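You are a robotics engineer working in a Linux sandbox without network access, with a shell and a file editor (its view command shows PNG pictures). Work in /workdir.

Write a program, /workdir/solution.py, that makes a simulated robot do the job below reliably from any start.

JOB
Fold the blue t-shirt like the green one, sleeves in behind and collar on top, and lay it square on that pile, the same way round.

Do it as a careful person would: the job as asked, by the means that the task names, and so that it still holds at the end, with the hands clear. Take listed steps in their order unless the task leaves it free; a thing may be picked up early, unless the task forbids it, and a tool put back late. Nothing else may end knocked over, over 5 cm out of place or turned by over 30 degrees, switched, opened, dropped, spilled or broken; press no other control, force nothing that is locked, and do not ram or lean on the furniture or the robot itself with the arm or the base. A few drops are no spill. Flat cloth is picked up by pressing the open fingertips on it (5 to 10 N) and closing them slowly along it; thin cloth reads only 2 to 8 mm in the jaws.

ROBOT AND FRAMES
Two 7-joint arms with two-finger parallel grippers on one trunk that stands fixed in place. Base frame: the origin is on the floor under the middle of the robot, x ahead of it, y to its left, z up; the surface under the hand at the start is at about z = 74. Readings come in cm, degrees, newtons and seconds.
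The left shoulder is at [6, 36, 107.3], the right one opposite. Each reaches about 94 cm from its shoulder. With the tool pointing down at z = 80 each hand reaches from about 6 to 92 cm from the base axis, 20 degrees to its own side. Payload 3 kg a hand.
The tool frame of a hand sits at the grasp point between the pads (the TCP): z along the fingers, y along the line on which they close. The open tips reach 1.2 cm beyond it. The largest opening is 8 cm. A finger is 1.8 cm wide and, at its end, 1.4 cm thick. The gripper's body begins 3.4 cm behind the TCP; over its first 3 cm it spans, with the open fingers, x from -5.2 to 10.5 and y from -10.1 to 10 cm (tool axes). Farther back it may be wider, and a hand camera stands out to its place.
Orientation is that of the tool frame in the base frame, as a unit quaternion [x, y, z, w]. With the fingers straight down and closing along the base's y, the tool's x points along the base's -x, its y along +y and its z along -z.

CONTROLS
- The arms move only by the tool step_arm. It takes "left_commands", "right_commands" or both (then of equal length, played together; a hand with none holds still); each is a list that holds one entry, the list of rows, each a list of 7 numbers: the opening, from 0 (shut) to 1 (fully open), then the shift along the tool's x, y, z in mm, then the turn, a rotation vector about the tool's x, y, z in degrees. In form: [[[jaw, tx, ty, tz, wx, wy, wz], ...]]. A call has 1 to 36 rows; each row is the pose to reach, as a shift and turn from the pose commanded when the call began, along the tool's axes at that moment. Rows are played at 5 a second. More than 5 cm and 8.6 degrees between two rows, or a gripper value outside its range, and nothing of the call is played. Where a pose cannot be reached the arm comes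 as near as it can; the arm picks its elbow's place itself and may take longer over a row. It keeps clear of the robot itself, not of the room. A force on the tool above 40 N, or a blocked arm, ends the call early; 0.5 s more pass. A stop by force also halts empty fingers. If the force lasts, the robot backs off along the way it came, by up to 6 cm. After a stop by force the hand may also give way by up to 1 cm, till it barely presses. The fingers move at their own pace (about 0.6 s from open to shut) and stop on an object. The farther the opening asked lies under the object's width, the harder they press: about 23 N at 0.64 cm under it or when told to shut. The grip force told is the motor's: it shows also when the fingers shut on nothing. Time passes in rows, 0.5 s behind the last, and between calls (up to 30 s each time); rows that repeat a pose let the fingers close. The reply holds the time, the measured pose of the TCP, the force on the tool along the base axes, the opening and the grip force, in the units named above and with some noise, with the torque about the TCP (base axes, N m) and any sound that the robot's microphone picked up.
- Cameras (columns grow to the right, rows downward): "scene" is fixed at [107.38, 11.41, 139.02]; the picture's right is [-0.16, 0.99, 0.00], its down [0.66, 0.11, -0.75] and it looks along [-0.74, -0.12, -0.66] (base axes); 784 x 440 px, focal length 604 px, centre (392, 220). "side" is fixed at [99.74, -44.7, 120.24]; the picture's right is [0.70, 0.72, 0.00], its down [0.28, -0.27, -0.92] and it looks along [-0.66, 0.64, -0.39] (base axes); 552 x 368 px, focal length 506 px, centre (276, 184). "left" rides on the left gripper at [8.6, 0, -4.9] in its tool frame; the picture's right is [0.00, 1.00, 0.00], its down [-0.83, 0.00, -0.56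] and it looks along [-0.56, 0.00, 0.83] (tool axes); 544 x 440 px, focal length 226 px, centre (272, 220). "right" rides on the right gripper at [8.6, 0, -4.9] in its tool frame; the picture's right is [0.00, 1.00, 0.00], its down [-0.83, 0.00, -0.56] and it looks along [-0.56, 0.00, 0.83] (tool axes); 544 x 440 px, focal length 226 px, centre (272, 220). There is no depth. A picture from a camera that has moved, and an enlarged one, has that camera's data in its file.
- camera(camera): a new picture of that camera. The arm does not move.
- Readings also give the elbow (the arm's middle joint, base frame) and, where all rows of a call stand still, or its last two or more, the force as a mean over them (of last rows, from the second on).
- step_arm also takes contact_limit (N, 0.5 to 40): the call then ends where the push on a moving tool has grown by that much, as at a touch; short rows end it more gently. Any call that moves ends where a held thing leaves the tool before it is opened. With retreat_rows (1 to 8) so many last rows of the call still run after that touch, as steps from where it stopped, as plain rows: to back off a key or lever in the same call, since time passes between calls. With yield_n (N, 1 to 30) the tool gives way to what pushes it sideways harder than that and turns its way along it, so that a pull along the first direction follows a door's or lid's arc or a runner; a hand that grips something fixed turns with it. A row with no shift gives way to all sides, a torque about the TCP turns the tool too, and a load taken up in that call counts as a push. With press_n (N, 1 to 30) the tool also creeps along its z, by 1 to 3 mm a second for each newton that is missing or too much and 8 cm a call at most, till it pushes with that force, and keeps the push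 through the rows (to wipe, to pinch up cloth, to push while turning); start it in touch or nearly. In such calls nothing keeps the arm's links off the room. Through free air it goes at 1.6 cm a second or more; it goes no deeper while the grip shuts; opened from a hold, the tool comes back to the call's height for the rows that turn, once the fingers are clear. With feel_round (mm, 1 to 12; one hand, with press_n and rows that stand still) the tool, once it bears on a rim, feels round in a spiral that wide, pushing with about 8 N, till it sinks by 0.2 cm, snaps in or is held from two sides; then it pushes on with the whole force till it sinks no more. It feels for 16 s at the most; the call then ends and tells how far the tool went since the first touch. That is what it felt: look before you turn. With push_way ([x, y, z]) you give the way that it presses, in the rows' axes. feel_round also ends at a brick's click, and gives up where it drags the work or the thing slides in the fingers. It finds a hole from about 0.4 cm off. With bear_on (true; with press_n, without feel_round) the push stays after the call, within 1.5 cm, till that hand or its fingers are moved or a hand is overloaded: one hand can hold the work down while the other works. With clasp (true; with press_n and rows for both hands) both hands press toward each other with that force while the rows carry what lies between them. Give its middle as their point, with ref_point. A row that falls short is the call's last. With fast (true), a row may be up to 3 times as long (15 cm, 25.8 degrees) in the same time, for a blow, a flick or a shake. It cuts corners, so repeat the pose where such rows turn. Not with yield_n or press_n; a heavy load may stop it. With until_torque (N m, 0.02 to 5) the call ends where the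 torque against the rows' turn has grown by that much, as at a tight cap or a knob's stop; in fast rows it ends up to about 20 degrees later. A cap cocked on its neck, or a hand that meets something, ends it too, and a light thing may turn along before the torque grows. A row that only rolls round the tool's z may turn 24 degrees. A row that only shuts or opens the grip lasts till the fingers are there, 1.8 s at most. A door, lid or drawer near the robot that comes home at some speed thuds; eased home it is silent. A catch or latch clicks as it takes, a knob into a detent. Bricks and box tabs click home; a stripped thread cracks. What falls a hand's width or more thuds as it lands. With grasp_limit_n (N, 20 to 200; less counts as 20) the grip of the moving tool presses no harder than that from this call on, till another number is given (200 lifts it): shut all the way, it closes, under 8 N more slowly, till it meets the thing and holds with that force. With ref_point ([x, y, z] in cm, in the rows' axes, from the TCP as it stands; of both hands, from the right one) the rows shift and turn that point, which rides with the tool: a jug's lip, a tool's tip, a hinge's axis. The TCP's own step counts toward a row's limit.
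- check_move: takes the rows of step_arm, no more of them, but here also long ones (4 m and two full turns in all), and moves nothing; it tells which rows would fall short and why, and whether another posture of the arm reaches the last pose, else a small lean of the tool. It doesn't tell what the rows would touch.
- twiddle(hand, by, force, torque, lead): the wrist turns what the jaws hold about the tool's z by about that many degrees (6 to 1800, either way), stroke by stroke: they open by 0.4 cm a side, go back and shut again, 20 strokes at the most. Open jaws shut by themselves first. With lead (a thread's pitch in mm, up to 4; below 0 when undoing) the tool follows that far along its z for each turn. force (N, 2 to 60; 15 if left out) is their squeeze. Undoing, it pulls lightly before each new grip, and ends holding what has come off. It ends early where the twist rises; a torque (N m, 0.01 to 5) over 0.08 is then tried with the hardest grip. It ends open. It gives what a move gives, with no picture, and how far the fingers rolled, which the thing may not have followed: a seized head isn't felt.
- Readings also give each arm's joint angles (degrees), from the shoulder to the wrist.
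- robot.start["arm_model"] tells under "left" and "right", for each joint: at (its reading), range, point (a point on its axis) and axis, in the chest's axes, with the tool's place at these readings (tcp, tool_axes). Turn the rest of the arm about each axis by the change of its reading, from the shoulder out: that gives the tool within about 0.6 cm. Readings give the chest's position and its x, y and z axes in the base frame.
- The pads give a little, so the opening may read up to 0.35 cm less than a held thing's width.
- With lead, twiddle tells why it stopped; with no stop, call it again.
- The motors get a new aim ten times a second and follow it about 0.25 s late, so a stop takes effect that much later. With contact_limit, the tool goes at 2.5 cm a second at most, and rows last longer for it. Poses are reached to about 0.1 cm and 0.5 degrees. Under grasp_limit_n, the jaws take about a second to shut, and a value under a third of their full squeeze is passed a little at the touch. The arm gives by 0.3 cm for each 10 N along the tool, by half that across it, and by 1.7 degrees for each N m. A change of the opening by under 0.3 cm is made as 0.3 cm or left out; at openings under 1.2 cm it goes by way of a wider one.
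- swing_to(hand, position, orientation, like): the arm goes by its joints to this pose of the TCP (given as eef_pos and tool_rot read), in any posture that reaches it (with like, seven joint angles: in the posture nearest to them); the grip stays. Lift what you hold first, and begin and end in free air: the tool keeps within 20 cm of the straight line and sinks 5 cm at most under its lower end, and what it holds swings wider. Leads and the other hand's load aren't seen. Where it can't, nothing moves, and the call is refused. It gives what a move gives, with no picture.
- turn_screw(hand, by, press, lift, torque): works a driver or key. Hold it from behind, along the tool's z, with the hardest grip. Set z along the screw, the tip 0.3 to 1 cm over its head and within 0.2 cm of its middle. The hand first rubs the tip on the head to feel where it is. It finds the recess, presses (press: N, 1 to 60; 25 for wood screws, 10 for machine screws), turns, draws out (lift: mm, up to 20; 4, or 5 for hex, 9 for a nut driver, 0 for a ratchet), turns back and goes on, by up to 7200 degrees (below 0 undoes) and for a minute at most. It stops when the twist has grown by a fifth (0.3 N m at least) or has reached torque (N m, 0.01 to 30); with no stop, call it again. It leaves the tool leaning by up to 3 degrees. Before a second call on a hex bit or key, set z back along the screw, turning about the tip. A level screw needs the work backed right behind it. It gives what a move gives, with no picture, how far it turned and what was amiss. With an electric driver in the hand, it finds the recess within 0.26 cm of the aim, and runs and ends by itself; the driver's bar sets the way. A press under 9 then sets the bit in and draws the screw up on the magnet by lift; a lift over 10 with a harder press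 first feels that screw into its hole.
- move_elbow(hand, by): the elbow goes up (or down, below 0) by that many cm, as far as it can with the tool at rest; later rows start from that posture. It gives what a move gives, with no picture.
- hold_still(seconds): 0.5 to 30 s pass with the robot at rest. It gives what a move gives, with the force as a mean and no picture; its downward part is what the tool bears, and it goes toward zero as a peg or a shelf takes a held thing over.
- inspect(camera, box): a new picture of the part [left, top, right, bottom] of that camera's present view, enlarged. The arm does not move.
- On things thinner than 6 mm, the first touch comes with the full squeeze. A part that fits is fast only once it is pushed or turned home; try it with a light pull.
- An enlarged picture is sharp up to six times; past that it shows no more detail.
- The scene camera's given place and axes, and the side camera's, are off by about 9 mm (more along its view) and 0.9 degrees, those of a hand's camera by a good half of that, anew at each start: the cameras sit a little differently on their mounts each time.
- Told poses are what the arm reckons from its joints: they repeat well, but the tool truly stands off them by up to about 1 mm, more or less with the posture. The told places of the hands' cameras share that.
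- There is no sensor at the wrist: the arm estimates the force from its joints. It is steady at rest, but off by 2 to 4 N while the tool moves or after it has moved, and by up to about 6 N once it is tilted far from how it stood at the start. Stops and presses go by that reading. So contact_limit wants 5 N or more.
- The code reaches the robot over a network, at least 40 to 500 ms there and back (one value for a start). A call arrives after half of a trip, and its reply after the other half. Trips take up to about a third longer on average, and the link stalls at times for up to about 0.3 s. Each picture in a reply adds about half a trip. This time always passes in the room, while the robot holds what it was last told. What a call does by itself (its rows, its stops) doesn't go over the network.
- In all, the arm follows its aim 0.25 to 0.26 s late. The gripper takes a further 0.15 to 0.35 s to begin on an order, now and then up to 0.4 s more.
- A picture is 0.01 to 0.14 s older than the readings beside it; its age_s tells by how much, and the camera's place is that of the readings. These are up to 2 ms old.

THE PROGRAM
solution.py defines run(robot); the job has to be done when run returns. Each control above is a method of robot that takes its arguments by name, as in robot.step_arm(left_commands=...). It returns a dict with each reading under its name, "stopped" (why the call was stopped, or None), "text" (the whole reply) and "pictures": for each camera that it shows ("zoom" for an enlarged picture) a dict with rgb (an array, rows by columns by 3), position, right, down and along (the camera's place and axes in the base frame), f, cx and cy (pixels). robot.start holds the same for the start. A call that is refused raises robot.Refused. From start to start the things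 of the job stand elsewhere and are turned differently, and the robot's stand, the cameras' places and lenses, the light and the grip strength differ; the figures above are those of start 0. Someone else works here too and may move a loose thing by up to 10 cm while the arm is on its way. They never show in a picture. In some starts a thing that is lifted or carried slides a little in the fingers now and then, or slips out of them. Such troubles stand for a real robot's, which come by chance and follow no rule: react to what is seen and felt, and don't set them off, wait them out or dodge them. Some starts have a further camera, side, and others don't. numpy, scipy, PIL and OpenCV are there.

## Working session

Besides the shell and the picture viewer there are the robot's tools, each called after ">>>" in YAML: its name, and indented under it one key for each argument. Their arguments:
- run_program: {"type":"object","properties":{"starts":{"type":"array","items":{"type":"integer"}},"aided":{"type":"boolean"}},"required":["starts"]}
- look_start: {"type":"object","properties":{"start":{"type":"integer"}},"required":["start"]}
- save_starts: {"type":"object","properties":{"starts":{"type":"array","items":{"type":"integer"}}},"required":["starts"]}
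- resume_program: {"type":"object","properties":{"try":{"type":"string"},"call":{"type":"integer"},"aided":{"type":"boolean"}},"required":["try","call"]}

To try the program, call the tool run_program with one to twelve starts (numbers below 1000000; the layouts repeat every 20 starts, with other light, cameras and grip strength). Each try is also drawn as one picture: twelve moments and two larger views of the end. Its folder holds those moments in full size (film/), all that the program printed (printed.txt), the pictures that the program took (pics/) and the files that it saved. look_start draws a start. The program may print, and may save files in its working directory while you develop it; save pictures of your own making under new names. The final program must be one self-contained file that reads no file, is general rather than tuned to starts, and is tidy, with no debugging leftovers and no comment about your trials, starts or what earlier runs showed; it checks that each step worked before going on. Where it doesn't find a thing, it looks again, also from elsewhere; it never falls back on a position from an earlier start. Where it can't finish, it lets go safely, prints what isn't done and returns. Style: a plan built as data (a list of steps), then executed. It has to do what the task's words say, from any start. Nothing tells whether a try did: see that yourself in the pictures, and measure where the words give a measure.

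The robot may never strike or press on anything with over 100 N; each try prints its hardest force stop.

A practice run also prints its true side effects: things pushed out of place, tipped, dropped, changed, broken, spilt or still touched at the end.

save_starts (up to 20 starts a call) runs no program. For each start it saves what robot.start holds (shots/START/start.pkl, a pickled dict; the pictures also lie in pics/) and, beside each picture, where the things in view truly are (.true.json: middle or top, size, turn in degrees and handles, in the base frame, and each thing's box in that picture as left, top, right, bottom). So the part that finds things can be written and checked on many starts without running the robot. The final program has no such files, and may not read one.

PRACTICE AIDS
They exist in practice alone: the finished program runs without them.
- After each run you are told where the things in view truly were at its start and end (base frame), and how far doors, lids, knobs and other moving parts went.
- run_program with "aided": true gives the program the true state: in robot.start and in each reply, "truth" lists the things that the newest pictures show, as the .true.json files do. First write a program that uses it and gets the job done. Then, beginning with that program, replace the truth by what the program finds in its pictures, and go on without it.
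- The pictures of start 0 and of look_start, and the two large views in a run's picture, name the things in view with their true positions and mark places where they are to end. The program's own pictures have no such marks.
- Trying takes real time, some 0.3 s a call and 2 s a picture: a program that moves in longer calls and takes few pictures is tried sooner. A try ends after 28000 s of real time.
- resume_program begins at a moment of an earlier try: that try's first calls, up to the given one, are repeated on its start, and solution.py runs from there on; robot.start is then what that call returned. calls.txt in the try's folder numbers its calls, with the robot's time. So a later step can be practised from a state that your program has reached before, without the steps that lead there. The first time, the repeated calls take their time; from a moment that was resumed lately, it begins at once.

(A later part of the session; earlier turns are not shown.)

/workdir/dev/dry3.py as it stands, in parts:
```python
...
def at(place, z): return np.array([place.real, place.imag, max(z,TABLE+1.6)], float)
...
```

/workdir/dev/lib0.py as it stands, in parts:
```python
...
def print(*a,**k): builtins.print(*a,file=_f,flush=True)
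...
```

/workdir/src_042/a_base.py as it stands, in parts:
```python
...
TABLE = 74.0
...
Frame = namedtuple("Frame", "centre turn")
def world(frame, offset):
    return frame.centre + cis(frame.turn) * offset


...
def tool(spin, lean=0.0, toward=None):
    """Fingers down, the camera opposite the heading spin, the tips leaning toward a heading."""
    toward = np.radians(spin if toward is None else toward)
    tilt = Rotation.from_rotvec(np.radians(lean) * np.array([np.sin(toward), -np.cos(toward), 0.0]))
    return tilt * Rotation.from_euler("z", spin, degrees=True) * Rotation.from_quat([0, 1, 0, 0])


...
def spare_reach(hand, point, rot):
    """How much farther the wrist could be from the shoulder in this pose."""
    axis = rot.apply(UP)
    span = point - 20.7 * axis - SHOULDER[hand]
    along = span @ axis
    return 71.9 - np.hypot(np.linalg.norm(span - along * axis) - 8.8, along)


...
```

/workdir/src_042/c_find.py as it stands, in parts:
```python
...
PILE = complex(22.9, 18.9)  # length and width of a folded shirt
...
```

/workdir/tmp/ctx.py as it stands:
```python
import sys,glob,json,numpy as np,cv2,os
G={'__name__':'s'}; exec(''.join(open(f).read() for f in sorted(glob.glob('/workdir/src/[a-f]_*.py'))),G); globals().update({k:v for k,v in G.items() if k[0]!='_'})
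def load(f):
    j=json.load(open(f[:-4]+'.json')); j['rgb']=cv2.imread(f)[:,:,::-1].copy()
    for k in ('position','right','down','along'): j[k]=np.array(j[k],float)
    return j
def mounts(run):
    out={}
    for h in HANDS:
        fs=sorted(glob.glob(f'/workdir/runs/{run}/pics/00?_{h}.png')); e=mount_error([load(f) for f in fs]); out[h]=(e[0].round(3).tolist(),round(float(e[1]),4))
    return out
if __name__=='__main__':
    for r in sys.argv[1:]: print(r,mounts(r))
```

```bash
cd /workdir; for s in 0 20 40 60 80 100 120 140 160 180 200 220; do grep -E "CASE|OPT|FAILED|Error" runs/043_start$s/log.txt | sed -E 's/would fall short|the arm would |approached as far as the arm can//g' | cut -c9-200; done
```

```text
CASE (67.7-24.4j) 0 51 0
OPT 35 35 30 (0, 0) left hand : row 6, 7, 8, 9, 10, 11, 12 (row 6: meet the other arm; short by 1.5 cm and 0.0 degrees; another posture of the arm reaches the last pose)
OPT 45 45 30 (0, 0) OK
OPT 55 55 40 (0, 0) OK
OPT 35 35 30 (15, 0) left hand : row 10, 11 (row 10: meet the other arm; short by 1.5 cm and 0.0 degrees; another posture of the arm reaches the last pose)
OPT 35 35 30 (25, 0) OK
OPT 35 35 30 (15, 10) OK
OPT 35 35 30 (25, 15) OK
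OPT 25 25 25 (25, 0) OK
OPT 25 25 25 (20, 15) OK
OPT 25 25 20 (30, 15) OK
OPT 45 45 30 (15, 0) OK
OPT 45 45 30 (15, 10) OK
OPT 45 45 30 (0, 15) OK
OPT 15 15 15 (30, 20) OK
CASE (67.7-24.4j) 0 51 -180
OPT 35 35 30 (0, 0) left hand : row 10, 11, 12, 13, 16 (row 10: meet the other arm; short by 7.4 cm and 268.0 degrees; another posture of the arm reaches the last pose)
OPT 45 45 30 (0, 0) left hand : row 10, 11, 16 (row 10: meet the other arm; short by 1.3 cm and 3.0 degrees; another posture of the arm reaches the last pose)
OPT 55 55 40 (0, 0) left hand : row 16 (row 16: meet the other arm; short by 1.9 cm and 257.0 degrees; another posture of the arm reaches the last pose)
OPT 35 35 30 (15, 0) left hand : row 10, 11, 12 (row 10: meet the other arm; short by 6.8 cm and 248.0 degrees; another posture of the arm reaches the last pose)
OPT 35 35 30 (25, 0) left hand : row 10 (row 10: meet the other arm; short by 6.6 cm and 242.0 degrees; another posture of the arm reaches the last pose)
OPT 35 35 30 (15, 10) left hand : row 10 (row 10: meet the other arm; short by 6.2 cm and 227.0 degrees; another posture of the arm reaches the last pose)
OPT 35 35 30 (25, 15) left hand : row 10 (row 10: the arm is stretched; short by 5.9 cm and 217.0 degrees; another posture of the arm reaches the last pose)
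OPT 25 25 25 (25, 0) left hand : row 10 (row 10: meet the other arm; short by 7.0 cm and 255.0 degrees; another posture of the arm reaches the last pose)
OPT 25 25 25 (20, 15) left hand : row 10 (row 10: the arm is stretched; short by 6.2 cm and 225.0 degrees; another posture of the arm reaches the last pose)
OPT 25 25 20 (30, 15) left hand : row 10 (row 10: the arm is stretched; short by 6.2 cm and 221.0 degrees; another posture of the arm reaches the last pose)
OPT 45 45 30 (15, 0) left hand : row 10 (row 10: meet the other arm; short by 6.5 cm and 237.0 degrees; another posture of the arm reaches the last pose)
OPT 45 45 30 (15, 10) left hand : row 10 (row 10: meet the other arm; short by 5.9 cm and 216.0 degrees; another posture of the arm reaches the last pose)
OPT 45 45 30 (0, 15) left hand : row 16 (row 16: meet the other arm; short by 1.9 cm and 263.0 degrees; another posture of the arm reaches the last pose)
OPT 15 15 15 (30, 20) left hand : row 10, 11, 12, 13, 14, 15, 16 (row 10: the arm is stretched; short by 6.5 cm and 235.0 degrees; another posture of the arm reaches the last pose) | right han
CASE (68.6-25.2j) -2.5 51 0
OPT 35 35 30 (0, 0) left hand : row 6, 7, 8, 9, 10, 11, 12 (row 6: meet the other arm; short by 0.4 cm and 0.0 degrees; another posture of the arm reaches the last pose)
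OPT 45 45 30 (0, 0) OK
OPT 55 55 40 (0, 0) OK
OPT 35 35 30 (15, 0) OK
OPT 35 35 30 (25, 0) OK
OPT 35 35 30 (15, 10) OK
OPT 35 35 30 (25, 15) OK
OPT 25 25 25 (25, 0) OK
OPT 25 25 25 (20, 15) OK
OPT 25 25 20 (30, 15) OK
OPT 45 45 30 (15, 0) OK
OPT 45 45 30 (15, 10) OK
OPT 45 45 30 (0, 15) OK
OPT 15 15 15 (30, 20) OK
CASE (68.6-25.2j) -2.5 51 -180
OPT 35 35 30 (0, 0) left hand : row 10, 11, 12, 13, 16 (row 10: meet the other arm; short by 3.0 cm and 8.0 degrees; another posture of the arm reaches the last pose) | right hand : row 12 (ro
OPT 45 45 30 (0, 0) left hand : row 10, 11, 16 (row 10: meet the other arm; short by 1.4 cm and 3.0 degrees; another posture of the arm reaches the last pose)
OPT 55 55 40 (0, 0) OK
OPT 35 35 30 (15, 0) left hand : row 10, 11, 12 (row 10: meet the other arm; short by 6.8 cm and 249.0 degrees; another posture of the arm reaches the last pose)
OPT 35 35 30 (25, 0) left hand : row 10 (row 10: meet the other arm; short by 6.6 cm and 242.0 degrees; another posture of the arm reaches the last pose)
OPT 35 35 30 (15, 10) left hand : row 10 (row 10: the arm is stretched; short by 6.2 cm and 227.0 degrees; another posture of the arm reaches the last pose)
OPT 35 35 30 (25, 15) left hand : row 10 (row 10: the arm is stretched; short by 6.2 cm and 223.0 degrees; another posture of the arm reaches the last pose)
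OPT 25 25 25 (25, 0) left hand : row 10 (row 10: meet the other arm; short by 6.9 cm and 254.0 degrees; another posture of the arm reaches the last pose)
OPT 25 25 25 (20, 15) left hand : row 10 (row 10: the arm is stretched; short by 6.4 cm and 234.0 degrees; another posture of the arm reaches the last pose)
OPT 25 25 20 (30, 15) left hand : row 10 (row 10: the arm is stretched; short by 6.4 cm and 230.0 degrees; another posture of the arm reaches the last pose)
OPT 45 45 30 (15, 0) left hand : row 10 (row 10: meet the other arm; short by 6.5 cm and 238.0 degrees; another posture of the arm reaches the last pose)
OPT 45 45 30 (15, 10) left hand : row 10 (row 10: the arm is stretched; short by 6.0 cm and 220.0 degrees; another posture of the arm reaches the last pose)
OPT 45 45 30 (0, 15) left hand : row 16 (row 16: the arm is stretched; short by 1.9 cm and 241.0 degrees; another posture of the arm reaches the last pose)
OPT 15 15 15 (30, 20) left hand : row 10 (row 10: the arm is stretched; short by 6.7 cm and 245.0 degrees; another posture of the arm reaches the last pose)
CASE (74.3-21.8j) -6.5 56 0
OPT 35 35 30 (0, 0) left hand : row 1, 2, 3, 4, 5, 6, 7, 8, 9, 10, 11, 12 (row 1: meet the other arm; short by 2.4 cm and 0.0 degrees; another posture of the arm reaches the last pose)
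OPT 45 45 30 (0, 0) left hand : row 1, 2, 9, 10, 11, 13 (row 1: meet the other arm; short by 2.4 cm and 0.0 degrees; another posture of the arm reaches the last pose)
OPT 55 55 40 (0, 0) OK
OPT 35 35 30 (15, 0) left hand : row 2 (row 2: meet the other arm; short by 2.3 cm and 1.0 degrees; another posture of the arm reaches the last pose)
OPT 35 35 30 (25, 0) left hand : row 2 (row 2: meet the other arm; short by 5.6 cm and 1.0 degrees; another posture of the arm reaches the last pose)
OPT 35 35 30 (15, 10) OK
OPT 35 35 30 (25, 15) OK
OPT 25 25 25 (25, 0) left hand : row 2, 3 (row 2: meet the other arm; short by 12.3 cm and 0.0 degrees; another posture of the arm reaches the last pose)
OPT 25 25 25 (20, 15) OK
OPT 25 25 20 (30, 15) OK
OPT 45 45 30 (15, 0) OK
OPT 45 45 30 (15, 10) OK
OPT 45 45 30 (0, 15) OK
OPT 15 15 15 (30, 20) OK
CASE (74.3-21.8j) -6.5 56 -180
OPT 35 35 30 (0, 0) right hand : row 2 (row 2: meet the other arm; short by 0.7 cm and 0.0 degrees; another posture of the arm reaches the last pose)
OPT 45 45 30 (0, 0) OK
OPT 55 55 40 (0, 0) OK
OPT 35 35 30 (15, 0) OK
OPT 35 35 30 (25, 0) left hand : row 10 (row 10: the arm is stretched; short by 6.5 cm and 238.0 degrees; another posture of the arm reaches the last pose)
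OPT 35 35 30 (15, 10) OK
OPT 35 35 30 (25, 15) left hand : row 10 (row 10: the arm is stretched; short by 6.5 cm and 238.0 degrees; another posture of the arm reaches the last pose)
OPT 25 25 25 (25, 0) OK
OPT 25 25 25 (20, 15) OK
OPT 25 25 20 (30, 15) left hand : row 10, 13 (row 10: the arm is stretched; short by 6.7 cm and 246.0 degrees; another posture of the arm reaches the last pose) | right hand : row 13 (row 13: 
OPT 45 45 30 (15, 0) OK
OPT 45 45 30 (15, 10) OK
OPT 45 45 30 (0, 15) OK
OPT 15 15 15 (30, 20) OK
CASE (75.2-22.2j) -7 51 0
OPT 35 35 30 (0, 0) left hand : row 6, 7, 8, 9, 10, 11, 12 (row 6: meet the other arm; short by 2.7 cm and 1.0 degrees; another posture of the arm reaches the last pose)
OPT 45 45 30 (0, 0) left hand : row 9, 10, 11 (row 9: meet the other arm; short by 0.6 cm and 0.0 degrees; another posture of the arm reaches the last pose)
OPT 55 55 40 (0, 0) OK
OPT 35 35 30 (15, 0) left hand : row 10, 11 (row 10: meet the other arm; short by 0.5 cm and 0.0 degrees; another posture of the arm reaches the last pose)
OPT 35 35 30 (25, 0) OK
OPT 35 35 30 (15, 10) OK
OPT 35 35 30 (25, 15) OK
OPT 25 25 25 (25, 0) OK
OPT 25 25 25 (20, 15) OK
OPT 25 25 20 (30, 15) OK
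OPT 45 45 30 (15, 0) OK
OPT 45 45 30 (15, 10) OK
OPT 45 45 30 (0, 15) OK
OPT 15 15 15 (30, 20) OK
CASE (75.2-22.2j) -7 51 -180
OPT 35 35 30 (0, 0) left hand : row 10, 11 (row 10: meet the other arm; short by 1.1 cm and 3.0 degrees; another posture of the arm reaches the last pose) | right hand : row 12 (row 12: meet t
OPT 45 45 30 (0, 0) left hand : row 10, 11 (row 10: meet the other arm; short by 0.4 cm and 1.0 degrees; another posture of the arm reaches the last pose) | right hand : row 13 (row 13: meet t
OPT 55 55 40 (0, 0) OK
OPT 35 35 30 (15, 0) OK
OPT 35 35 30 (25, 0) left hand : row 10, 13 (row 10: the arm is stretched; short by 6.5 cm and 242.0 degrees; another posture of the arm reaches the last pose) | right hand : row 13 (row 13: m
OPT 35 35 30 (15, 10) OK
OPT 35 35 30 (25, 15) left hand : row 10, 13 (row 10: the arm is stretched; short by 6.5 cm and 242.0 degrees; another posture of the arm reaches the last pose) | right hand : row 13 (row 13: 
OPT 25 25 25 (25, 0) OK
OPT 25 25 25 (20, 15) OK
OPT 25 25 20 (30, 15) OK
OPT 45 45 30 (15, 0) OK
OPT 45 45 30 (15, 10) OK
OPT 45 45 30 (0, 15) OK
OPT 15 15 15 (30, 20) OK
CASE (66.4-16.7j) 0 51 0
OPT 35 35 30 (0, 0) left hand : row 7, 8, 9, 10, 11, 12 (row 7: meet the other arm; short by 0.4 cm and 0.0 degrees; another posture of the arm reaches the last pose)
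OPT 45 45 30 (0, 0) OK
OPT 55 55 40 (0, 0) OK
OPT 35 35 30 (15, 0) OK
OPT 35 35 30 (25, 0) OK
OPT 35 35 30 (15, 10) OK
OPT 35 35 30 (25, 15) OK
OPT 25 25 25 (25, 0) left hand : row 2 (row 2: meet the other arm; short by 1.2 cm and 0.0 degrees; another posture of the arm reaches the last pose)
OPT 25 25 25 (20, 15) OK
OPT 25 25 20 (30, 15) OK
OPT 45 45 30 (15, 0) OK
OPT 45 45 30 (15, 10) OK
OPT 45 45 30 (0, 15) OK
OPT 15 15 15 (30, 20) OK
CASE (66.4-16.7j) 0 51 -180
OPT 35 35 30 (0, 0) left hand : row 10, 11 (row 10: meet the other arm; short by 1.3 cm and 3.0 degrees; another posture of the arm reaches the last pose)
OPT 45 45 30 (0, 0) OK
OPT 55 55 40 (0, 0) OK
OPT 35 35 30 (15, 0) left hand : row 10 (row 10: meet the other arm; short by 6.5 cm and 236.0 degrees; another posture of the arm reaches the last pose)
OPT 35 35 30 (25, 0) left hand : row 10 (row 10: meet the other arm; short by 6.3 cm and 229.0 degrees; another posture of the arm reaches the last pose)
OPT 35 35 30 (15, 10) left hand : row 10 (row 10: meet the other arm; short by 5.7 cm and 209.0 degrees; another posture of the arm reaches the last pose)
OPT 35 35 30 (25, 15) left hand : row 10, 11, 12, 13, 14, 15, 16 (row 10: meet the other arm; short by 5.1 cm and 188.0 degrees; another posture of the arm reaches the last pose) | right hand 
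OPT 25 25 25 (25, 0) left hand : row 10 (row 10: meet the other arm; short by 6.6 cm and 241.0 degrees; no clear posture reaches the last pose from here; it does with the tool turned by [14.0,
OPT 25 25 25 (20, 15) left hand : row 10 (row 10: meet the other arm; short by 5.4 cm and 197.0 degrees; no clear posture reaches the last pose from here; it does with the tool turned by [14.0
OPT 25 25 20 (30, 15) left hand : row 10, 11, 12, 13, 14, 15, 16 (row 10: meet the other arm; short by 5.2 cm and 191.0 degrees; no clear posture reaches the last pose from here; it does with 
OPT 45 45 30 (15, 0) left hand : row 10 (row 10: meet the other arm; short by 6.2 cm and 225.0 degrees; another posture of the arm reaches the last pose)
OPT 45 45 30 (15, 10) left hand : row 10 (row 10: meet the other arm; short by 5.4 cm and 199.0 degrees; another posture of the arm reaches the last pose)
OPT 45 45 30 (0, 15) OK
OPT 15 15 15 (30, 20) left hand : row 10, 11, 12, 13, 14, 15, 16 (row 10: joint 7 at its end (1 is at the shoulder); short by 1.8 cm and 64.0 degrees; no clear posture reaches the last pose fr
CASE (70-26j) -7 51 0
OPT 35 35 30 (0, 0) left hand : row 7, 8, 9 (row 7: meet the other arm; short by 2.5 cm and 1.0 degrees; another posture of the arm reaches the last pose)
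OPT 45 45 30 (0, 0) OK
OPT 55 55 40 (0, 0) OK
OPT 35 35 30 (15, 0) OK
OPT 35 35 30 (25, 0) OK
OPT 35 35 30 (15, 10) OK
OPT 35 35 30 (25, 15) OK
OPT 25 25 25 (25, 0) OK
OPT 25 25 25 (20, 15) OK
OPT 25 25 20 (30, 15) OK
OPT 45 45 30 (15, 0) OK
OPT 45 45 30 (15, 10) OK
OPT 45 45 30 (0, 15) OK
OPT 15 15 15 (30, 20) OK
CASE (70-26j) -7 51 -180
OPT 35 35 30 (0, 0) left hand : row 10, 11, 12 (row 10: meet the other arm; short by 2.5 cm and 7.0 degrees; another posture of the arm reaches the last pose) | right hand : row 12 (row 12: me
OPT 45 45 30 (0, 0) left hand : row 10, 11 (row 10: meet the other arm; short by 0.5 cm and 1.0 degrees; another posture of the arm reaches the last pose)
OPT 55 55 40 (0, 0) OK
OPT 35 35 30 (15, 0) left hand : row 10, 11 (row 10: meet the other arm; short by 0.4 cm and 1.0 degrees; another posture of the arm reaches the last pose)
OPT 35 35 30 (25, 0) left hand : row 10, 13 (row 10: the arm is stretched; short by 6.3 cm and 234.0 degrees; another posture of the arm reaches the last pose) | right hand : row 13 (row 13: m
OPT 35 35 30 (15, 10) OK
OPT 35 35 30 (25, 15) left hand : row 10, 13 (row 10: the arm is stretched; short by 6.3 cm and 234.0 degrees; another posture of the arm reaches the last pose) | right hand : row 13 (row 13: 
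OPT 25 25 25 (25, 0) OK
OPT 25 25 25 (20, 15) OK
OPT 25 25 20 (30, 15) OK
OPT 45 45 30 (15, 0) OK
OPT 45 45 30 (15, 10) OK
OPT 45 45 30 (0, 15) OK
OPT 15 15 15 (30, 20) OK
```

```bash
cd /workdir; grep -h "push_pile<return_pile" runs/042_start{83,89,90,95,98,99,51}/log.txt runs/033_start*/log.txt | grep -v FAILED | awk '{print $3,$4,$6}' | sed -E 's/w[0-9.]+q.*//' | paste - - - - - | cut -c1-250; python - <<'E'
exec(open('/workdir/tmp/ctx.py').read().split("if __name__")[0])
for c,t in ((75.2-22.2j,-7),(73.6-23.1j,-6.5),(74.3-21.8j,-6.5),(72.5-23.8j,-6.5),(70-25j,-6)):
  for lean in (28,24):
    touch=PILE.imag/2+0.9*np.cos(np.radians(lean))+1.2*np.sin(np.radians(lean)); f=Frame(c,t); o=[]
    for gap in (3.5,0,-3,-6):
        p=at(world(f,1j*(touch+gap)),TABLE+1.7); r=tool(t+90,lean,t-90); o.append(round(spare_reach('right',p,r),1))
    print(c,lean,o)
E
```

```text
326s swing r:[75.2,-8.8,92.0]F[-1,-1,-2]	327s step_ r:[75.1,-8.9,84.0]F[-1,1,-2]	331s step_ r:[75.1,-8.9,75.9]F[0,0,-3]	335s step_ r:[72.0,-25.7,75.8]F[1,2,-2]	336s step_ r:[71.4,-21.8,92.1]F[0,2,-2]
511s swing r:[77.0,-7.9,92.5]F[-1,-1,2]	512s step_ r:[77.0,-8.0,84.5]F[-1,1,2]	516s step_ r:[76.9,-8.2,76.2]F[-1,-1,1]	519s step_ r:[76.1,-18.7,76.3]F[-1,1,2]	532s swing r:[77.0,-8.0,92.4]F[0,0,1]
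533s step_ r:[77.0,-7.9,92.4]F[0,0,1]	535s step_ r:[77.0,-8.0,84.3]F[0,1,1]	539s step_ r:[76.9,-8.0,76.3]F[0,0,1]	544s step_ r:[72.5,-38.3,75.7]F[-2,2,2]	546s step_ r:[73.7,-34.5,92.0]F[-1,0,2]
313s swing r:[75.5,-8.5,92.2]F[2,0,0]	315s step_ r:[75.5,-8.6,84.1]F[2,0,0]	318s step_ r:[75.5,-8.6,76.0]F[1,0,0]	322s step_ r:[73.0,-20.3,75.6]F[1,1,0]	323s step_ r:[72.8,-16.3,92.0]F[3,0,0]
429s swing r:[75.9,-7.7,92.3]F[-1,-1,0]	430s step_ r:[75.9,-7.6,84.3]F[0,-1,-1]	434s step_ r:[75.9,-7.6,76.2]F[0,-2,-2]	437s step_ r:[73.6,-23.6,75.7]F[-1,1,-1]	439s step_ r:[73.6,-19.5,92.0]F[0,-1,-2]
735s swing r:[75.6,-8.7,92.2]F[0,-1,-3]	736s step_ r:[75.5,-8.8,84.1]F[0,-3,-3]	740s step_ r:[75.5,-8.7,76.0]F[-2,-2,0]	743s step_ r:[73.2,-23.6,75.7]F[-1,-1,-1]	744s step_ r:[73.2,-19.6,91.9]F[-2,-1,-2]
338s swing r:[67.8,-11.1,92.0]F[0,-1,-2]	340s step_ r:[67.9,-11.2,84.1]F[-1,0,0]	343s step_ r:[68.0,-11.2,75.7]F[0,-1,1]	347s step_ r:[66.4,-25.3,75.8]F[-1,1,-1]	348s step_ r:[65.3,-21.5,92.0]F[0,-2,-1]
464s swing r:[69.3,-13.6,92.0]F[-1,-1,1]	465s step_ r:[69.3,-13.7,84.0]F[1,-2,0]	469s step_ r:[69.3,-13.7,75.7]F[-1,-1,0]	473s step_ r:[65.8,-34.6,75.7]F[-1,0,0]	475s step_ r:[64.2,-31.0,92.0]F[-1,-3,1]
323s swing r:[53.7,-42.9,92.0]F[0,-3,0]	324s step_ r:[53.6,-42.9,84.0]F[1,-3,1]	328s step_ r:[53.7,-42.8,75.7]F[1,-1,1]	335s step_ r:[26.8,-68.1,75.6]F[2,-1,0]	337s step_ r:[28.5,-64.5,91.8]F[0,-4,0]
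828s swing r:[67.4,-9.2,92.0]F[-1,1,1]	830s step_ r:[67.5,-9.2,84.0]F[-1,-1,2]	834s step_ r:[67.4,-9.3,75.7]F[-1,1,1]	837s step_ r:[65.3,-25.0,75.8]F[-1,1,1]	839s step_ r:[63.7,-21.4,92.0]F[-1,0,1]
964s swing r:[72.6,-11.0,92.0]F[0,2,-2]	965s step_ r:[72.7,-11.1,84.0]F[0,0,-1]	969s step_ r:[72.6,-11.1,75.8]F[1,2,-3]	972s step_ r:[70.4,-23.9,75.7]F[1,3,-3]	974s step_ r:[70.4,-19.9,92.0]F[0,0,-2]
293s swing r:[75.3,-8.9,91.9]F[-1,1,-1]	294s step_ r:[75.3,-8.8,84.1]F[-2,1,1]	298s step_ r:[75.3,-8.8,75.8]F[-1,1,1]	301s step_ r:[73.0,-19.7,75.7]F[1,2,1]	302s step_ r:[72.8,-15.8,92.0]F[-1,1,0]
763s swing r:[75.7,-8.5,92.0]F[-1,2,-1]	764s step_ r:[75.8,-8.5,84.0]F[-1,1,-1]	768s step_ r:[75.6,-8.6,76.9]F[-2,1,1]	771s step_ r:[73.9,-19.5,75.6]F[-1,2,1]	772s step_ r:[73.9,-15.5,91.9]F[-1,1,-1]
468s swing r:[69.1,-13.4,92.0]F[-2,0,1]	470s step_ r:[68.9,-13.5,84.0]F[-1,2,0]	474s step_ r:[68.9,-13.5,75.8]F[-2,2,-1]	478s step_ r:[65.6,-34.3,75.8]F[-1,3,0]	480s step_ r:[64.6,-30.6,92.0]F[-1,2,0]
(75.2-22.2j) 28 [np.float64(-1.8), np.float64(0.1), np.float64(1.7), np.float64(3.1)]
(75.2-22.2j) 24 [np.float64(-0.9), np.float64(0.9), np.float64(2.5), np.float64(3.9)]
(73.6-23.1j) 28 [np.float64(0.2), np.float64(2.1), np.float64(3.6), np.float64(5.1)]
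(73.6-23.1j) 24 [np.float64(1.0), np.float64(2.9), np.float64(4.4), np.float64(5.8)]
(74.3-21.8j) 28 [np.float64(-1.0), np.float64(0.9), np.float64(2.5), np.float64(3.9)]
(74.3-21.8j) 24 [np.float64(-0.2), np.float64(1.7), np.float64(3.3), np.float64(4.7)]
(72.5-23.8j) 28 [np.float64(1.5), np.float64(3.3), np.float64(4.9), np.float64(6.3)]
(72.5-23.8j) 24 [np.float64(2.3), np.float64(4.2), np.float64(5.7), np.float64(7.1)]
(70-25j) 28 [np.float64(4.4), np.float64(6.2), np.float64(7.7), np.float64(9.2)]
(70-25j) 24 [np.float64(5.2), np.float64(7.1), np.float64(8.5), np.float64(9.9)]
```

```bash
cd /workdir && wc -l src/*.py dev/*.py && cat src/a_base.py
```

```text
   237 src/a_base.py
   101 src/b_see.py
    83 src/c_find.py
   180 src/c_model.py
   436 src/d_unfold.py
   298 src/f_fold.py
    42 dev/dry.py
    17 dev/dry2.py
    30 dev/dry3.py
    19 dev/e1.py
    13 dev/e10.py
    12 dev/e11.py
    12 dev/e12.py
    22 dev/e13.py
    19 dev/e14.py
    13 dev/e15.py
    24 dev/e16.py
    23 dev/e17.py
    18 dev/e18.py
    30 dev/e19.py
    18 dev/e2.py
    74 dev/e20.py
    12 dev/e3.py
    18 dev/e4.py
    12 dev/e5.py
    11 dev/e6.py
    11 dev/e7.py
    26 dev/e8.py
    17 dev/e9.py
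    44 dev/exp_tuck.py
    96 dev/hook.py
   117 dev/lib0.py
     8 dev/r1.py
    17 dev/r2.py
    12 dev/r3.py
    10 dev/r4.py
  2132 total
"""Fold the blue t-shirt like the green one and leave it square on the pile.

Units are cm, degrees and newtons. Places on the table are complex numbers x + iy.
"""
from collections import namedtuple
from contextlib import suppress

import cv2
import numpy as np
from scipy import ndimage, optimize, stats
from scipy.spatial.transform import Rotation

HANDS = ("left", "right")
SIDE = {"left": 1, "right": -1}
OTHER = {"left": "right", "right": "left"}
SHOULDER = {"left": np.array([6.0, 36.0, 107.3]), "right": np.array([6.0, -36.0, 107.3])}
TABLE = 74.0
PILE_TOP = TABLE + 4.2
TOUCH = 1.6  # height of the TCP over a surface on which the fingertips rest
PINCH_REACH = 84.0  # how far from its shoulder a hand can pinch at the table
UP = np.array([0.0, 0.0, 1.0])


class Failed(Exception):
    """A step did not do what it should."""


# ---------------------------------------------------------------- geometry

def cis(degrees):
    return np.exp(1j * np.radians(degrees))


def heading(vector):
    return np.degrees(np.angle(vector))


def wrap(degrees, period=360):
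    return (degrees + period / 2) % period - period / 2


def at(place, z):
    return np.array([place.real, place.imag, z], float)


def flat(point):
    return complex(point[0], point[1])


Frame = namedtuple("Frame", "centre turn")


def world(frame, offset):
    return frame.centre + cis(frame.turn) * offset


def local(frame, place):
    return (place - frame.centre) / cis(frame.turn)


def tool(spin, lean=0.0, toward=None):
    """Fingers down, the camera opposite the heading spin, the tips leaning toward a heading."""
    toward = np.radians(spin if toward is None else toward)
    tilt = Rotation.from_rotvec(np.radians(lean) * np.array([np.sin(toward), -np.cos(toward), 0.0]))
    return tilt * Rotation.from_euler("z", spin, degrees=True) * Rotation.from_quat([0, 1, 0, 0])


def bearing(hand, place):
    return heading(place - flat(SHOULDER[hand]))


def distance(hand, places):
    return abs(places - flat(SHOULDER[hand]))


def spare_reach(hand, point, rot):
    """How much farther the wrist could be from the shoulder in this pose."""
    axis = rot.apply(UP)
    span = point - 20.7 * axis - SHOULDER[hand]
    along = span @ axis
    return 71.9 - np.hypot(np.linalg.norm(span - along * axis) - 8.8, along)


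def within_reach(hand, point, rot, spare=2.0):
    """The orientation rot, leaned away from the shoulder as far as the point calls for."""
    away = np.radians(bearing(hand, flat(point)))
    axis = np.array([np.sin(away), -np.cos(away), 0.0])
    options = [Rotation.from_rotvec(np.radians(lean) * axis) * rot for lean in range(0, 72, 2)]
    return max(options, key=lambda option: min(spare_reach(hand, point, option), spare))


Way = namedtuple("Way", "point rot jaw", defaults=(None, None, None))


def way(hand, place, z, rot, jaw=None):
    point = at(place, z)
    return Way(point, within_reach(hand, point, rot), jaw)


def radial(hand, place, z, lean=0.0, jaw=None):
    """A pose whose jaws close across the line from the shoulder."""
    return way(hand, place, z, tool(bearing(hand, place), lean), jaw)


# ---------------------------------------------------------------- the robot

class Rig:
    """Moves the hands through poses in the base frame and takes corrected pictures."""

    def __init__(self, robot):
        self.robot = robot
        self.state = robot.start
        self.aim = {hand: self.pose(hand) for hand in HANDS}
        self.jaw = {hand: 0.0 if self.width(hand) < 1.5 else min(self.width(hand) / 8, 1.0) for hand in HANDS}
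        self.mount = {hand: (np.zeros(3), 0.0) for hand in HANDS}

    def pose(self, hand):
        return np.array(self.state[hand + "_eef_pos"], float), Rotation.from_quat(self.state[hand + "_tool_rot"])

    def point(self, hand):
        return self.pose(hand)[0]

    def width(self, hand):
        return self.state[hand + "_gripper_width"]

    def holds(self, hand):
        return self.jaw[hand] == 0 and self.width(hand) > 0.06

    def require_hold(self, *hands):
        for hand in hands:
            if not self.holds(hand):
                raise Failed(f"the {hand} hand has no cloth")

    def call(self, name, **arguments):
        try:
            self.state = getattr(self.robot, name)(**arguments)
        except self.robot.Refused as refusal:
            raise Failed(f"{name} was refused: {refusal}") from None

    def rows(self, tracks):
        rows = {}
        for hand, track in tracks.items():
            point, rot = self.aim[hand]
            rows[hand + "_commands"] = [[
                np.r_[w.jaw or 0, rot.inv().apply(w.point - point) * 10,
                      (rot.inv() * w.rot).as_rotvec(degrees=True)].tolist() for w in track]]
        return rows

    def can_follow(self, ways):
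        """Whether the hands could go through these waypoints."""
        try:
            return "short" not in self.robot.check_move(**self.rows(ways))["text"]
        except self.robot.Refused:
            return False

    def play(self, tracks, may_stop=False, **options):
        """Play one list of poses per hand, all of one length."""
        for first in range(0, len(next(iter(tracks.values()))), 36):
            rows = self.rows({hand: track[first:first + 36] for hand, track in tracks.items()})
            self.call("step_arm", **rows, **options)
            stopped, worst = self.state["stopped"], 0.0
            for hand, track in tracks.items():
                last = track[first:first + 36][-1]
                miss = np.linalg.norm(self.point(hand) - last.point)
                worst = max(worst, miss)
                follows = not stopped and "press_n" not in options and miss < 0.8
                self.aim[hand] = (last.point, last.rot) if follows else self.pose(hand)
                if not stopped or self.jaw[hand] > 0:
                    self.jaw[hand] = last.jaw
            if stopped and may_stop:
                return
            if stopped:
                raise Failed(f"the arm was stopped: {stopped}")
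            if worst > 2.5 and "press_n" not in options:
                raise Failed("a hand fell short of its pose")

    def move(self, ways, step=4.5, **options):
        """Go through each hand's waypoints, the hands keeping time with each other."""
        now = {hand: Way(*self.aim[hand], self.jaw[hand]) for hand in ways}
        tracks = {hand: [] for hand in ways}
        for index in range(max(map(len, ways.values()))):
            goal = {}
            for hand, points in ways.items():
                given = points[min(index, len(points) - 1)]
                goal[hand] = Way(*(old if new is None else new for old, new in zip(now[hand], given)))
            turn = {hand: (now[hand].rot.inv() * goal[hand].rot).as_rotvec() for hand in ways}
            count = int(max(max(np.linalg.norm(goal[hand].point - now[hand].point) / step,
                                np.degrees(np.linalg.norm(turn[hand])) / 8) for hand in ways)) + 1
            for hand in ways:
                a, b = now[hand], goal[hand]
                tracks[hand] += [Way(a.point + (b.point - a.point) * t, a.rot * Rotation.from_rotvec(turn[hand] * t),
                                     a.jaw * (1 - t) + b.jaw * t) for t in np.arange(1, count + 1) / count]
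            now = goal
        self.play(tracks, **options)

    def swing(self, hand, goal, outward=35):
        """Go to a pose in free air, in a posture with the elbow up and turned outward."""
        away = bearing(hand, flat(goal.point))
        inward = wrap(-SIDE[hand] * (heading(flat(goal.rot.apply([0, 1, 0]))) - 90 - away) - 40) + 40
        like = [-SIDE[hand] * away - outward, 25, outward, 100, -20, 60, np.clip(15 - inward, -150, 150)]
        try:
            self.call("swing_to", hand=hand, position=goal.point.tolist(),
                      orientation=goal.rot.as_quat().tolist(), like=like)
        except Failed:
            self.move({hand: [goal]})
        self.aim[hand] = self.pose(hand)
        if self.state["stopped"]:
            raise Failed(f"the arm was stopped: {self.state['stopped']}")
        if goal.jaw is not None and abs(goal.jaw - self.jaw[hand]) > 0.01:
            self.move({hand: [Way(jaw=goal.jaw)]})

    def pinch(self, hands, opening, force):
        """Press the open fingertips on the cloth just beneath them and close them along it."""
        for jaws in ([opening] * 3 + [opening / 2, 0, 0], [0, 0], [0, 0]):
            self.play({hand: [Way(*self.aim[hand], jaw) for jaw in jaws] for hand in hands},
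                      may_stop=True, press_n=force)
            if not self.state["stopped"]:
                return
        raise Failed(f"the pinch was stopped: {self.state['stopped']}")

    def picture(self, hand, around=None):
        """A picture of the hand's camera, enlarged to the given points if there are any."""
        if around is None:
            return self.corrected(hand, self.robot.camera(camera=hand)["pictures"][hand])
        point, rot = self.pose(hand)
        lens = dict(position=point + rot.apply([8.6, 0, -4.9]), right=rot.apply([0, 1, 0]),
                    down=rot.apply([-0.83, 0, -0.56]), along=rot.apply([-0.56, 0, 0.83]), f=226, cx=272, cy=220)
        pixels = project(lens, np.array(around))
        box = np.clip(np.r_[pixels.min(0), pixels.max(0)], 0, [544, 440] * 2).astype(int).tolist()
        return self.corrected(hand, self.robot.inspect(camera=hand, box=box)["pictures"]["zoom"])

    def corrected(self, hand, picture):
        shift, roll = self.mount[hand]
        right, down, along = (np.array(picture[key], float) for key in ("right", "down", "along"))
        return dict(picture, position=picture["position"] + shift @ [right, down, along],
                    right=right + roll * down, down=down - roll * right, along=along)
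```

```bash
cd /workdir && cat src/f_fold.py
```

```text
# ---------------------------------------------------------------- folding

HALF = 21.2  # from the hem to the cross fold
TUCK = 8.4  # from the shirt's middle to the line at which a side is turned under
TUCK_GRIPS = {"left": -9.35, "right": 6.95}  # where the hands hold that line, from its middle toward the collar

# A push to the pile's left. On the way the pile turns by bend; halfway it is turned by swerve on top of that.
Push = namedtuple("Push", "length bend swerve")


def pushed(start, push, share=1.0):
    """Where a pile comes to by a share of a push."""
    shares = share * np.r_[np.linspace(0.05, 0.95, 10), 1]
    turns = start.turn + push.bend * shares + 4 * push.swerve * shares * (1 - shares)
    return Frame(start.centre + 1j * push.length * share * cis(turns[:-1]).mean(), turns[-1])


def gentle(push):
    """Whether the pile follows the fingertips round the push's curves."""
    return abs(push.bend) + 4 * abs(push.swerve) <= 2.201 * abs(push.length)


def working_push(job):
    """The shortest push after which both hands reach across the pile."""
    pushes = [Push(length, np.clip(job.table.turn - 10 - job.pile.turn, -2.2 * length, 2.2 * length), swerve)
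              for length in range(46) for swerve in (0, 5, 10, 15)]
    for push in sorted(filter(gentle, pushes), key=lambda push: push.length + push.swerve / 2):
        frame = pushed(job.pile, push)
        corner = at(world(frame, complex(TUCK_GRIPS["left"], -TUCK)), PILE_TOP + 3)
        if spare_reach("left", corner, tool(frame.turn, 30)) > 0 and local(job.table, frame.centre).real > 11:
            return push
    raise Failed("the pile cannot be brought within reach of both hands")


def tuck_ways(job, frame, across, z, lean):
    """Poses of both hands on a line along a folded shirt; the nearer hand leans, to keep the arms apart."""
    near = 1 if job.bench.alongside else (1 + cis(frame.turn).real) / 2
    rots = {"left": tool(frame.turn, lean * near), "right": tool(frame.turn + 180, lean * (1 - near))}
    return {hand: way(hand, world(frame, complex(TUCK_GRIPS[hand], across)), z, rots[hand]) for hand in HANDS}


def parking_place(job):
    """Where the shirt, folded in half, waits beside the place that the pile will be brought to."""
    table = job.table
    y = local(table, pushed(job.pile, working_push(job)).centre).imag
    if job.bench.alongside:
        return Frame(world(table, complex(TUCK + 5.6, y + 24)), table.turn - 90)
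    for depth in (14.5, 13, 11.5):
        park = Frame(world(table, complex(depth, y + 32)), table.turn + job.collar)
        pose = tuck_ways(job, park, -TUCK, TABLE + TOUCH, 0)["left"]
        if job.is_clear(pose.point, pose.rot) and distance("left", flat(pose.point)) < 75:
            break
    return park


def fold_in_half(job):
    """Lift the spread shirt by its middle and lay it down collar up, the lower half beneath."""
    rig, bench, body, park = job.rig, job.bench, job.shirt, parking_place(job)
    fold = Frame(world(park, -PILE.real / 2), park.turn)
    spots = {hand: Grip(flat(pose.point), pose.rot, 0.22)
             for hand, pose in cross_ways(bench, body, HALF, TABLE + TOUCH).items()}
    approach(job, spots)
    take(job, spots)
    lift = [cross_ways(bench, body, HALF, TABLE + 30)] + [cross_ways(bench, fold, 20, TABLE + 28)] * 3
    rig.move(together(lift), step=3)
    rig.require_hold(*HANDS)
    lay = [cross_ways(bench, fold, along, TABLE + height) for along, height in ((20, 22), (2, 3.5), (0, 2.7))]
    rig.move(together(lay), step=2.5)
    release(job, HANDS, jaw=0.4)
    job.shirt = park


def see_half(job):
    plan = job.look(job.beside(job.shirt.centre, 6 if job.collar else 0), TABLE + 0.7, (22, 30))
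    fold = find_half(plan, job.shirt.turn)
    if fold is None:
        raise Failed("the shirt is not folded in half neatly")
    job.shirt = Frame(world(fold, PILE.real / 2), fold.turn)


def push_pile(job, push):
    """Slide the pile with the open fingertips of the right hand against its side."""
    rig, start, side = job.rig, job.pile, np.sign(push.length)
    lean = 20 if side > 0 else 28
    touch = PILE.imag / 2 + 0.9 * np.cos(np.radians(lean)) + 1.2 * np.sin(np.radians(lean))

    def pose(share, gap, z):
        frame = pushed(start, push, share)
        point = at(world(frame, -1j * side * (touch + gap)), z)
        rot = within_reach("right", point, tool(frame.turn + 90, lean, frame.turn + 90 * side), 0.8)
        return Way(point + 4.7 * abs(rot.apply([0, 1, 0])[2]) * UP, rot, 1.0)

    low, shares = TABLE + 1.7, np.linspace(0, 1, 5 + int(abs(push.length) / 8))
    rig.swing("right", pose(0, 3.5, TABLE + 18), outward=0)
    rig.move({"right": [pose(0, 3.5, TABLE + 10)]})
    rig.move({"right": [pose(0, 3.5, low)]}, step=1.2, contact_limit=10)
    rig.move({"right": [pose(share, 0, low) for share in shares]}, step=1.5)
    rig.move({"right": [pose(1, 3, low + 0.5), pose(1, 4, TABLE + 18)]})
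    job.pile = pushed(start, push)


def fetch_pile(job):
    """Bring the pile to where both hands reach over it."""
    job.locate_pile(job.pile.centre)
    push = working_push(job)
    if push.length >= 3:
        job.home = job.home or job.pile
        push_pile(job, push)


def see_both(job):
    see_half(job)
    job.locate_pile(job.pile.centre)
    if working_push(job).length >= 3:
        raise Failed("the pile is not within reach of both hands")


def take_tuck_line(job):
    """Pinch the half-folded shirt through all its layers along the line at which its right side turns under."""
    rig, shirt = job.rig, job.shirt
    far = "left" if job.collar and not job.bench.alongside else "right"
    near = OTHER[far]
    above = tuck_ways(job, shirt, -TUCK, TABLE + 14, 25)
    job.rest(near)
    if not job.bench.alongside:
        rig.swing(far, Way(np.array([68, above[far].point[1] + SIDE[far] * 12, TABLE + 26]), tool(-170 * SIDE[far])))
    else:
        rig.swing(far, above[far]._replace(point=above[far].point + 12 * UP))
    behind = job.beside(flat(above[near].point), -9 + 12j * SIDE[near])
    rig.swing(near, way(near, behind, TABLE + 26, above[near].rot))
    rig.move({far: [above[far]]})
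    for lean in (25, 31, 37):
        low = tuck_ways(job, shirt, -TUCK, TABLE + TOUCH, lean)
        if rig.can_follow(together([tuck_ways(job, shirt, -TUCK, TABLE + 9, lean), low])):
            break
    least = {"left": 0.25, "right": 0.52}  # next to the cross fold, the upper layers carry the lower ones
    take(job, {hand: Grip(flat(pose.point), pose.rot, least[hand]) for hand, pose in low.items()},
         opening=0.66, force=8.8)


def lay_on_pile(job):
    """Lift the shirt by its right side and lay it on the pile to and fro, so that both sides end beneath it."""
    rig, shirt = job.rig, job.shirt
    pile = Frame(world(job.pile, 0.4), job.pile.turn)
    take_tuck_line(job)
    start, end = world(shirt, -1j * TUCK), world(pile, -5j)
    frames = [Frame(start + (end - start) * share, shirt.turn + (pile.turn - shirt.turn) * share)
              for share in np.linspace(0, 1, 9)]
    for turning, high, low in ((35, 35, 30), (45, 35, 30), (45, 45, 30), (45, 45, 40), (55, 55, 40), (65, 65, 45)):
        carry = [tuck_ways(job, shirt, -TUCK + 3, TABLE + 22, low)]
        carry += [tuck_ways(job, frame, 0, PILE_TOP + 35, turning) for frame in frames]
        carry += [tuck_ways(job, pile, -5, PILE_TOP + 35, high)]
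        lay = [tuck_ways(job, pile, across, PILE_TOP + height, high if height > 20 else low)
               for across, height in ((-5, 31), (12, 17), (2, 12), (-5.2, 5.5), (-7.2, 3.8))]
        if rig.can_follow(together(carry + lay)):
            break
    rig.move(together(carry), step=3)
    rig.call("hold_still", seconds=2.5)
    rig.require_hold(*HANDS)
    rig.move(together(lay), step=2)
    release(job, HANDS, jaw=0.4)
    rig.move({"left": [way("left", world(pile, -22 + 20j), TABLE + 26, tool(pile.turn, 25))]})


def see_neat(job):
    faults = fold_faults(job.look(job.beside(job.pile.centre, 3), PILE_TOP + 1.5, (20, 22)), job.pile)
    if faults:
        raise Failed("the shirt does not lie neatly on the pile: " + ", ".join(faults))


def return_pile(job):
    """Slide the pile back to where it stood."""
    def miss(values):
        push = Push(*values)
        end = pushed(job.pile, push)
        sharp = max(abs(push.bend) + 4 * abs(push.swerve) - 3 * abs(push.length), 0)
        return (abs(end.centre - job.home.centre) ** 2 + (wrap(end.turn - job.home.turn) / 6) ** 2
                + (push.swerve / 6) ** 2 + sharp ** 2)

    if job.home is not None:
        guess = [local(job.pile, job.home.centre).imag, 0, 0]
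        push = Push(*optimize.minimize(miss, guess, method="Powell").x)
        if abs(push.length) > 1.5:
            push_pile(job, push)


def see_home(job):
    """Check that the pile is back, by the shirt that now tops it."""
    plan = job.look(job.pile.centre, PILE_TOP + 1.5, (24, 26))
    if plan.area(plan.shirt) < 250:
        raise Failed("the folded shirt is not to be seen")
    job.pile = fit_box(plan.places[plan.shirt], job.pile.turn).frame
    if job.home and (abs(job.pile.centre - job.home.centre) > 3.8 or abs(job.pile.turn - job.home.turn) > 20):
        raise Failed("the pile is not back in its place")


# ---------------------------------------------------------------- setbacks

def let_go(job):
    """Lay down on the table whatever the hands hold, and take them clear."""
    rig = job.rig
    nearer_first = sorted(HANDS, key=lambda hand: local(job.table, flat(rig.point(hand))).real)
    keeper = next((hand for hand in nearer_first[::-1] if rig.holds(hand)), None)
    for hand in nearer_first:
        if hand != keeper:
            point, rot = rig.aim[hand]
            aside = way(hand, flat(point) - 6 + 8j * SIDE[hand], max(point[2] + 4, TABLE + 20), rot)
            with suppress(Failed):
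                rig.move({hand: [Way(jaw=0.6), Way(point + 4 * UP), aside]})
            job.rest(hand)
    if keeper is not None:
        with suppress(Failed):
            lay_in_line(job, keeper)
        release(job, [keeper])
        job.rest(keeper)


def clear_pile(job):
    """Take the blue shirt off the pile, if it lies there, and put the pile back."""
    top = outline_points(job.pile, PILE - 5 - 5j)
    for _ in range(2):
        plan = job.look(job.pile.centre, PILE_TOP + 1, (24, 26))
        depth = plan.sample(plan.depth_in(plan.shirt), top)
        if depth.max() < 0.5:
            break
        place = top[np.argmax(np.minimum(depth, 3) + 0.05 * local(job.pile, top).real)]
        spots = {"right": Grip(place, radial("right", place, PILE_TOP + TOUCH).rot)}
        approach(job, spots)
        take(job, spots, PILE_TOP, hover=2.0)
        let_go(job)
    job.locate_pile(job.pile.centre)
    return_pile(job)
    job.home = None


# ---------------------------------------------------------------- the plan

# Each step is checked in a picture. After a failure the work goes on with the first of the
# step's retreats that can still begin; each is used once before the shirt is drawn out anew.
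Step = namedtuple("Step", "name action check retreats")

STEPS = [
    Step("look over the table", survey, see_shirt, [survey]),
    Step("draw the shirt out by two opposite corners", draw_out, see_corners, [draw_out]),
    Step("lay it out by its shoulders", lay_by_shoulders, see_hem, [lay_by_shoulders, draw_out]),
    Step("lay it out by its hem with the print up", lay_by_hem, see_body, [lay_by_shoulders, draw_out]),
    Step("fold it in half", fold_in_half, see_half, [fold_in_half, lay_by_shoulders, draw_out]),
    Step("bring the pile within reach of both hands", fetch_pile, see_both, [fetch_pile, draw_out]),
    Step("lay the shirt on the pile with the sleeves behind", lay_on_pile, see_neat, [lay_on_pile, draw_out]),
    Step("put the pile back", return_pile, see_home, [return_pile]),
]
ACTIONS = [step.action for step in STEPS]
SETBACKS = 16
LAST_RESTART = 2200  # seconds on the robot's clock


def retreat(job, failed, used):
    """The index of the step to go on with after a failure, or None."""
    for action in failed.retreats:
        index = ACTIONS.index(action)
        if action is draw_out:
            if job.rig.state["clock"] > LAST_RESTART:
                return None
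            used.clear()
            clear_pile(job)
            see_shirt(job)
            return index
        if action not in used and job.lead is None:
            with suppress(Failed):
                if action not in (survey, return_pile):
                    STEPS[index - 1].check(job)
                used.add(action)
                return index
    return None


def run(robot):
    job, index, used, setbacks = Job(robot), 0, set(), 0
    while index is not None and index < len(STEPS):
        step = STEPS[index]
        try:
            step.action(job)
            step.check(job)
            index += 1
        except Failed as failure:
            setbacks, index = setbacks + 1, None
            with suppress(Failed):
                let_go(job)
                if setbacks <= SETBACKS:
                    index = retreat(job, step, used)
            if index is None:
                print(f"Not done: {step.name} ({failure}).")
                with suppress(Failed):
                    return_pile(job)
    with suppress(Failed):
        job.rest("right")
```

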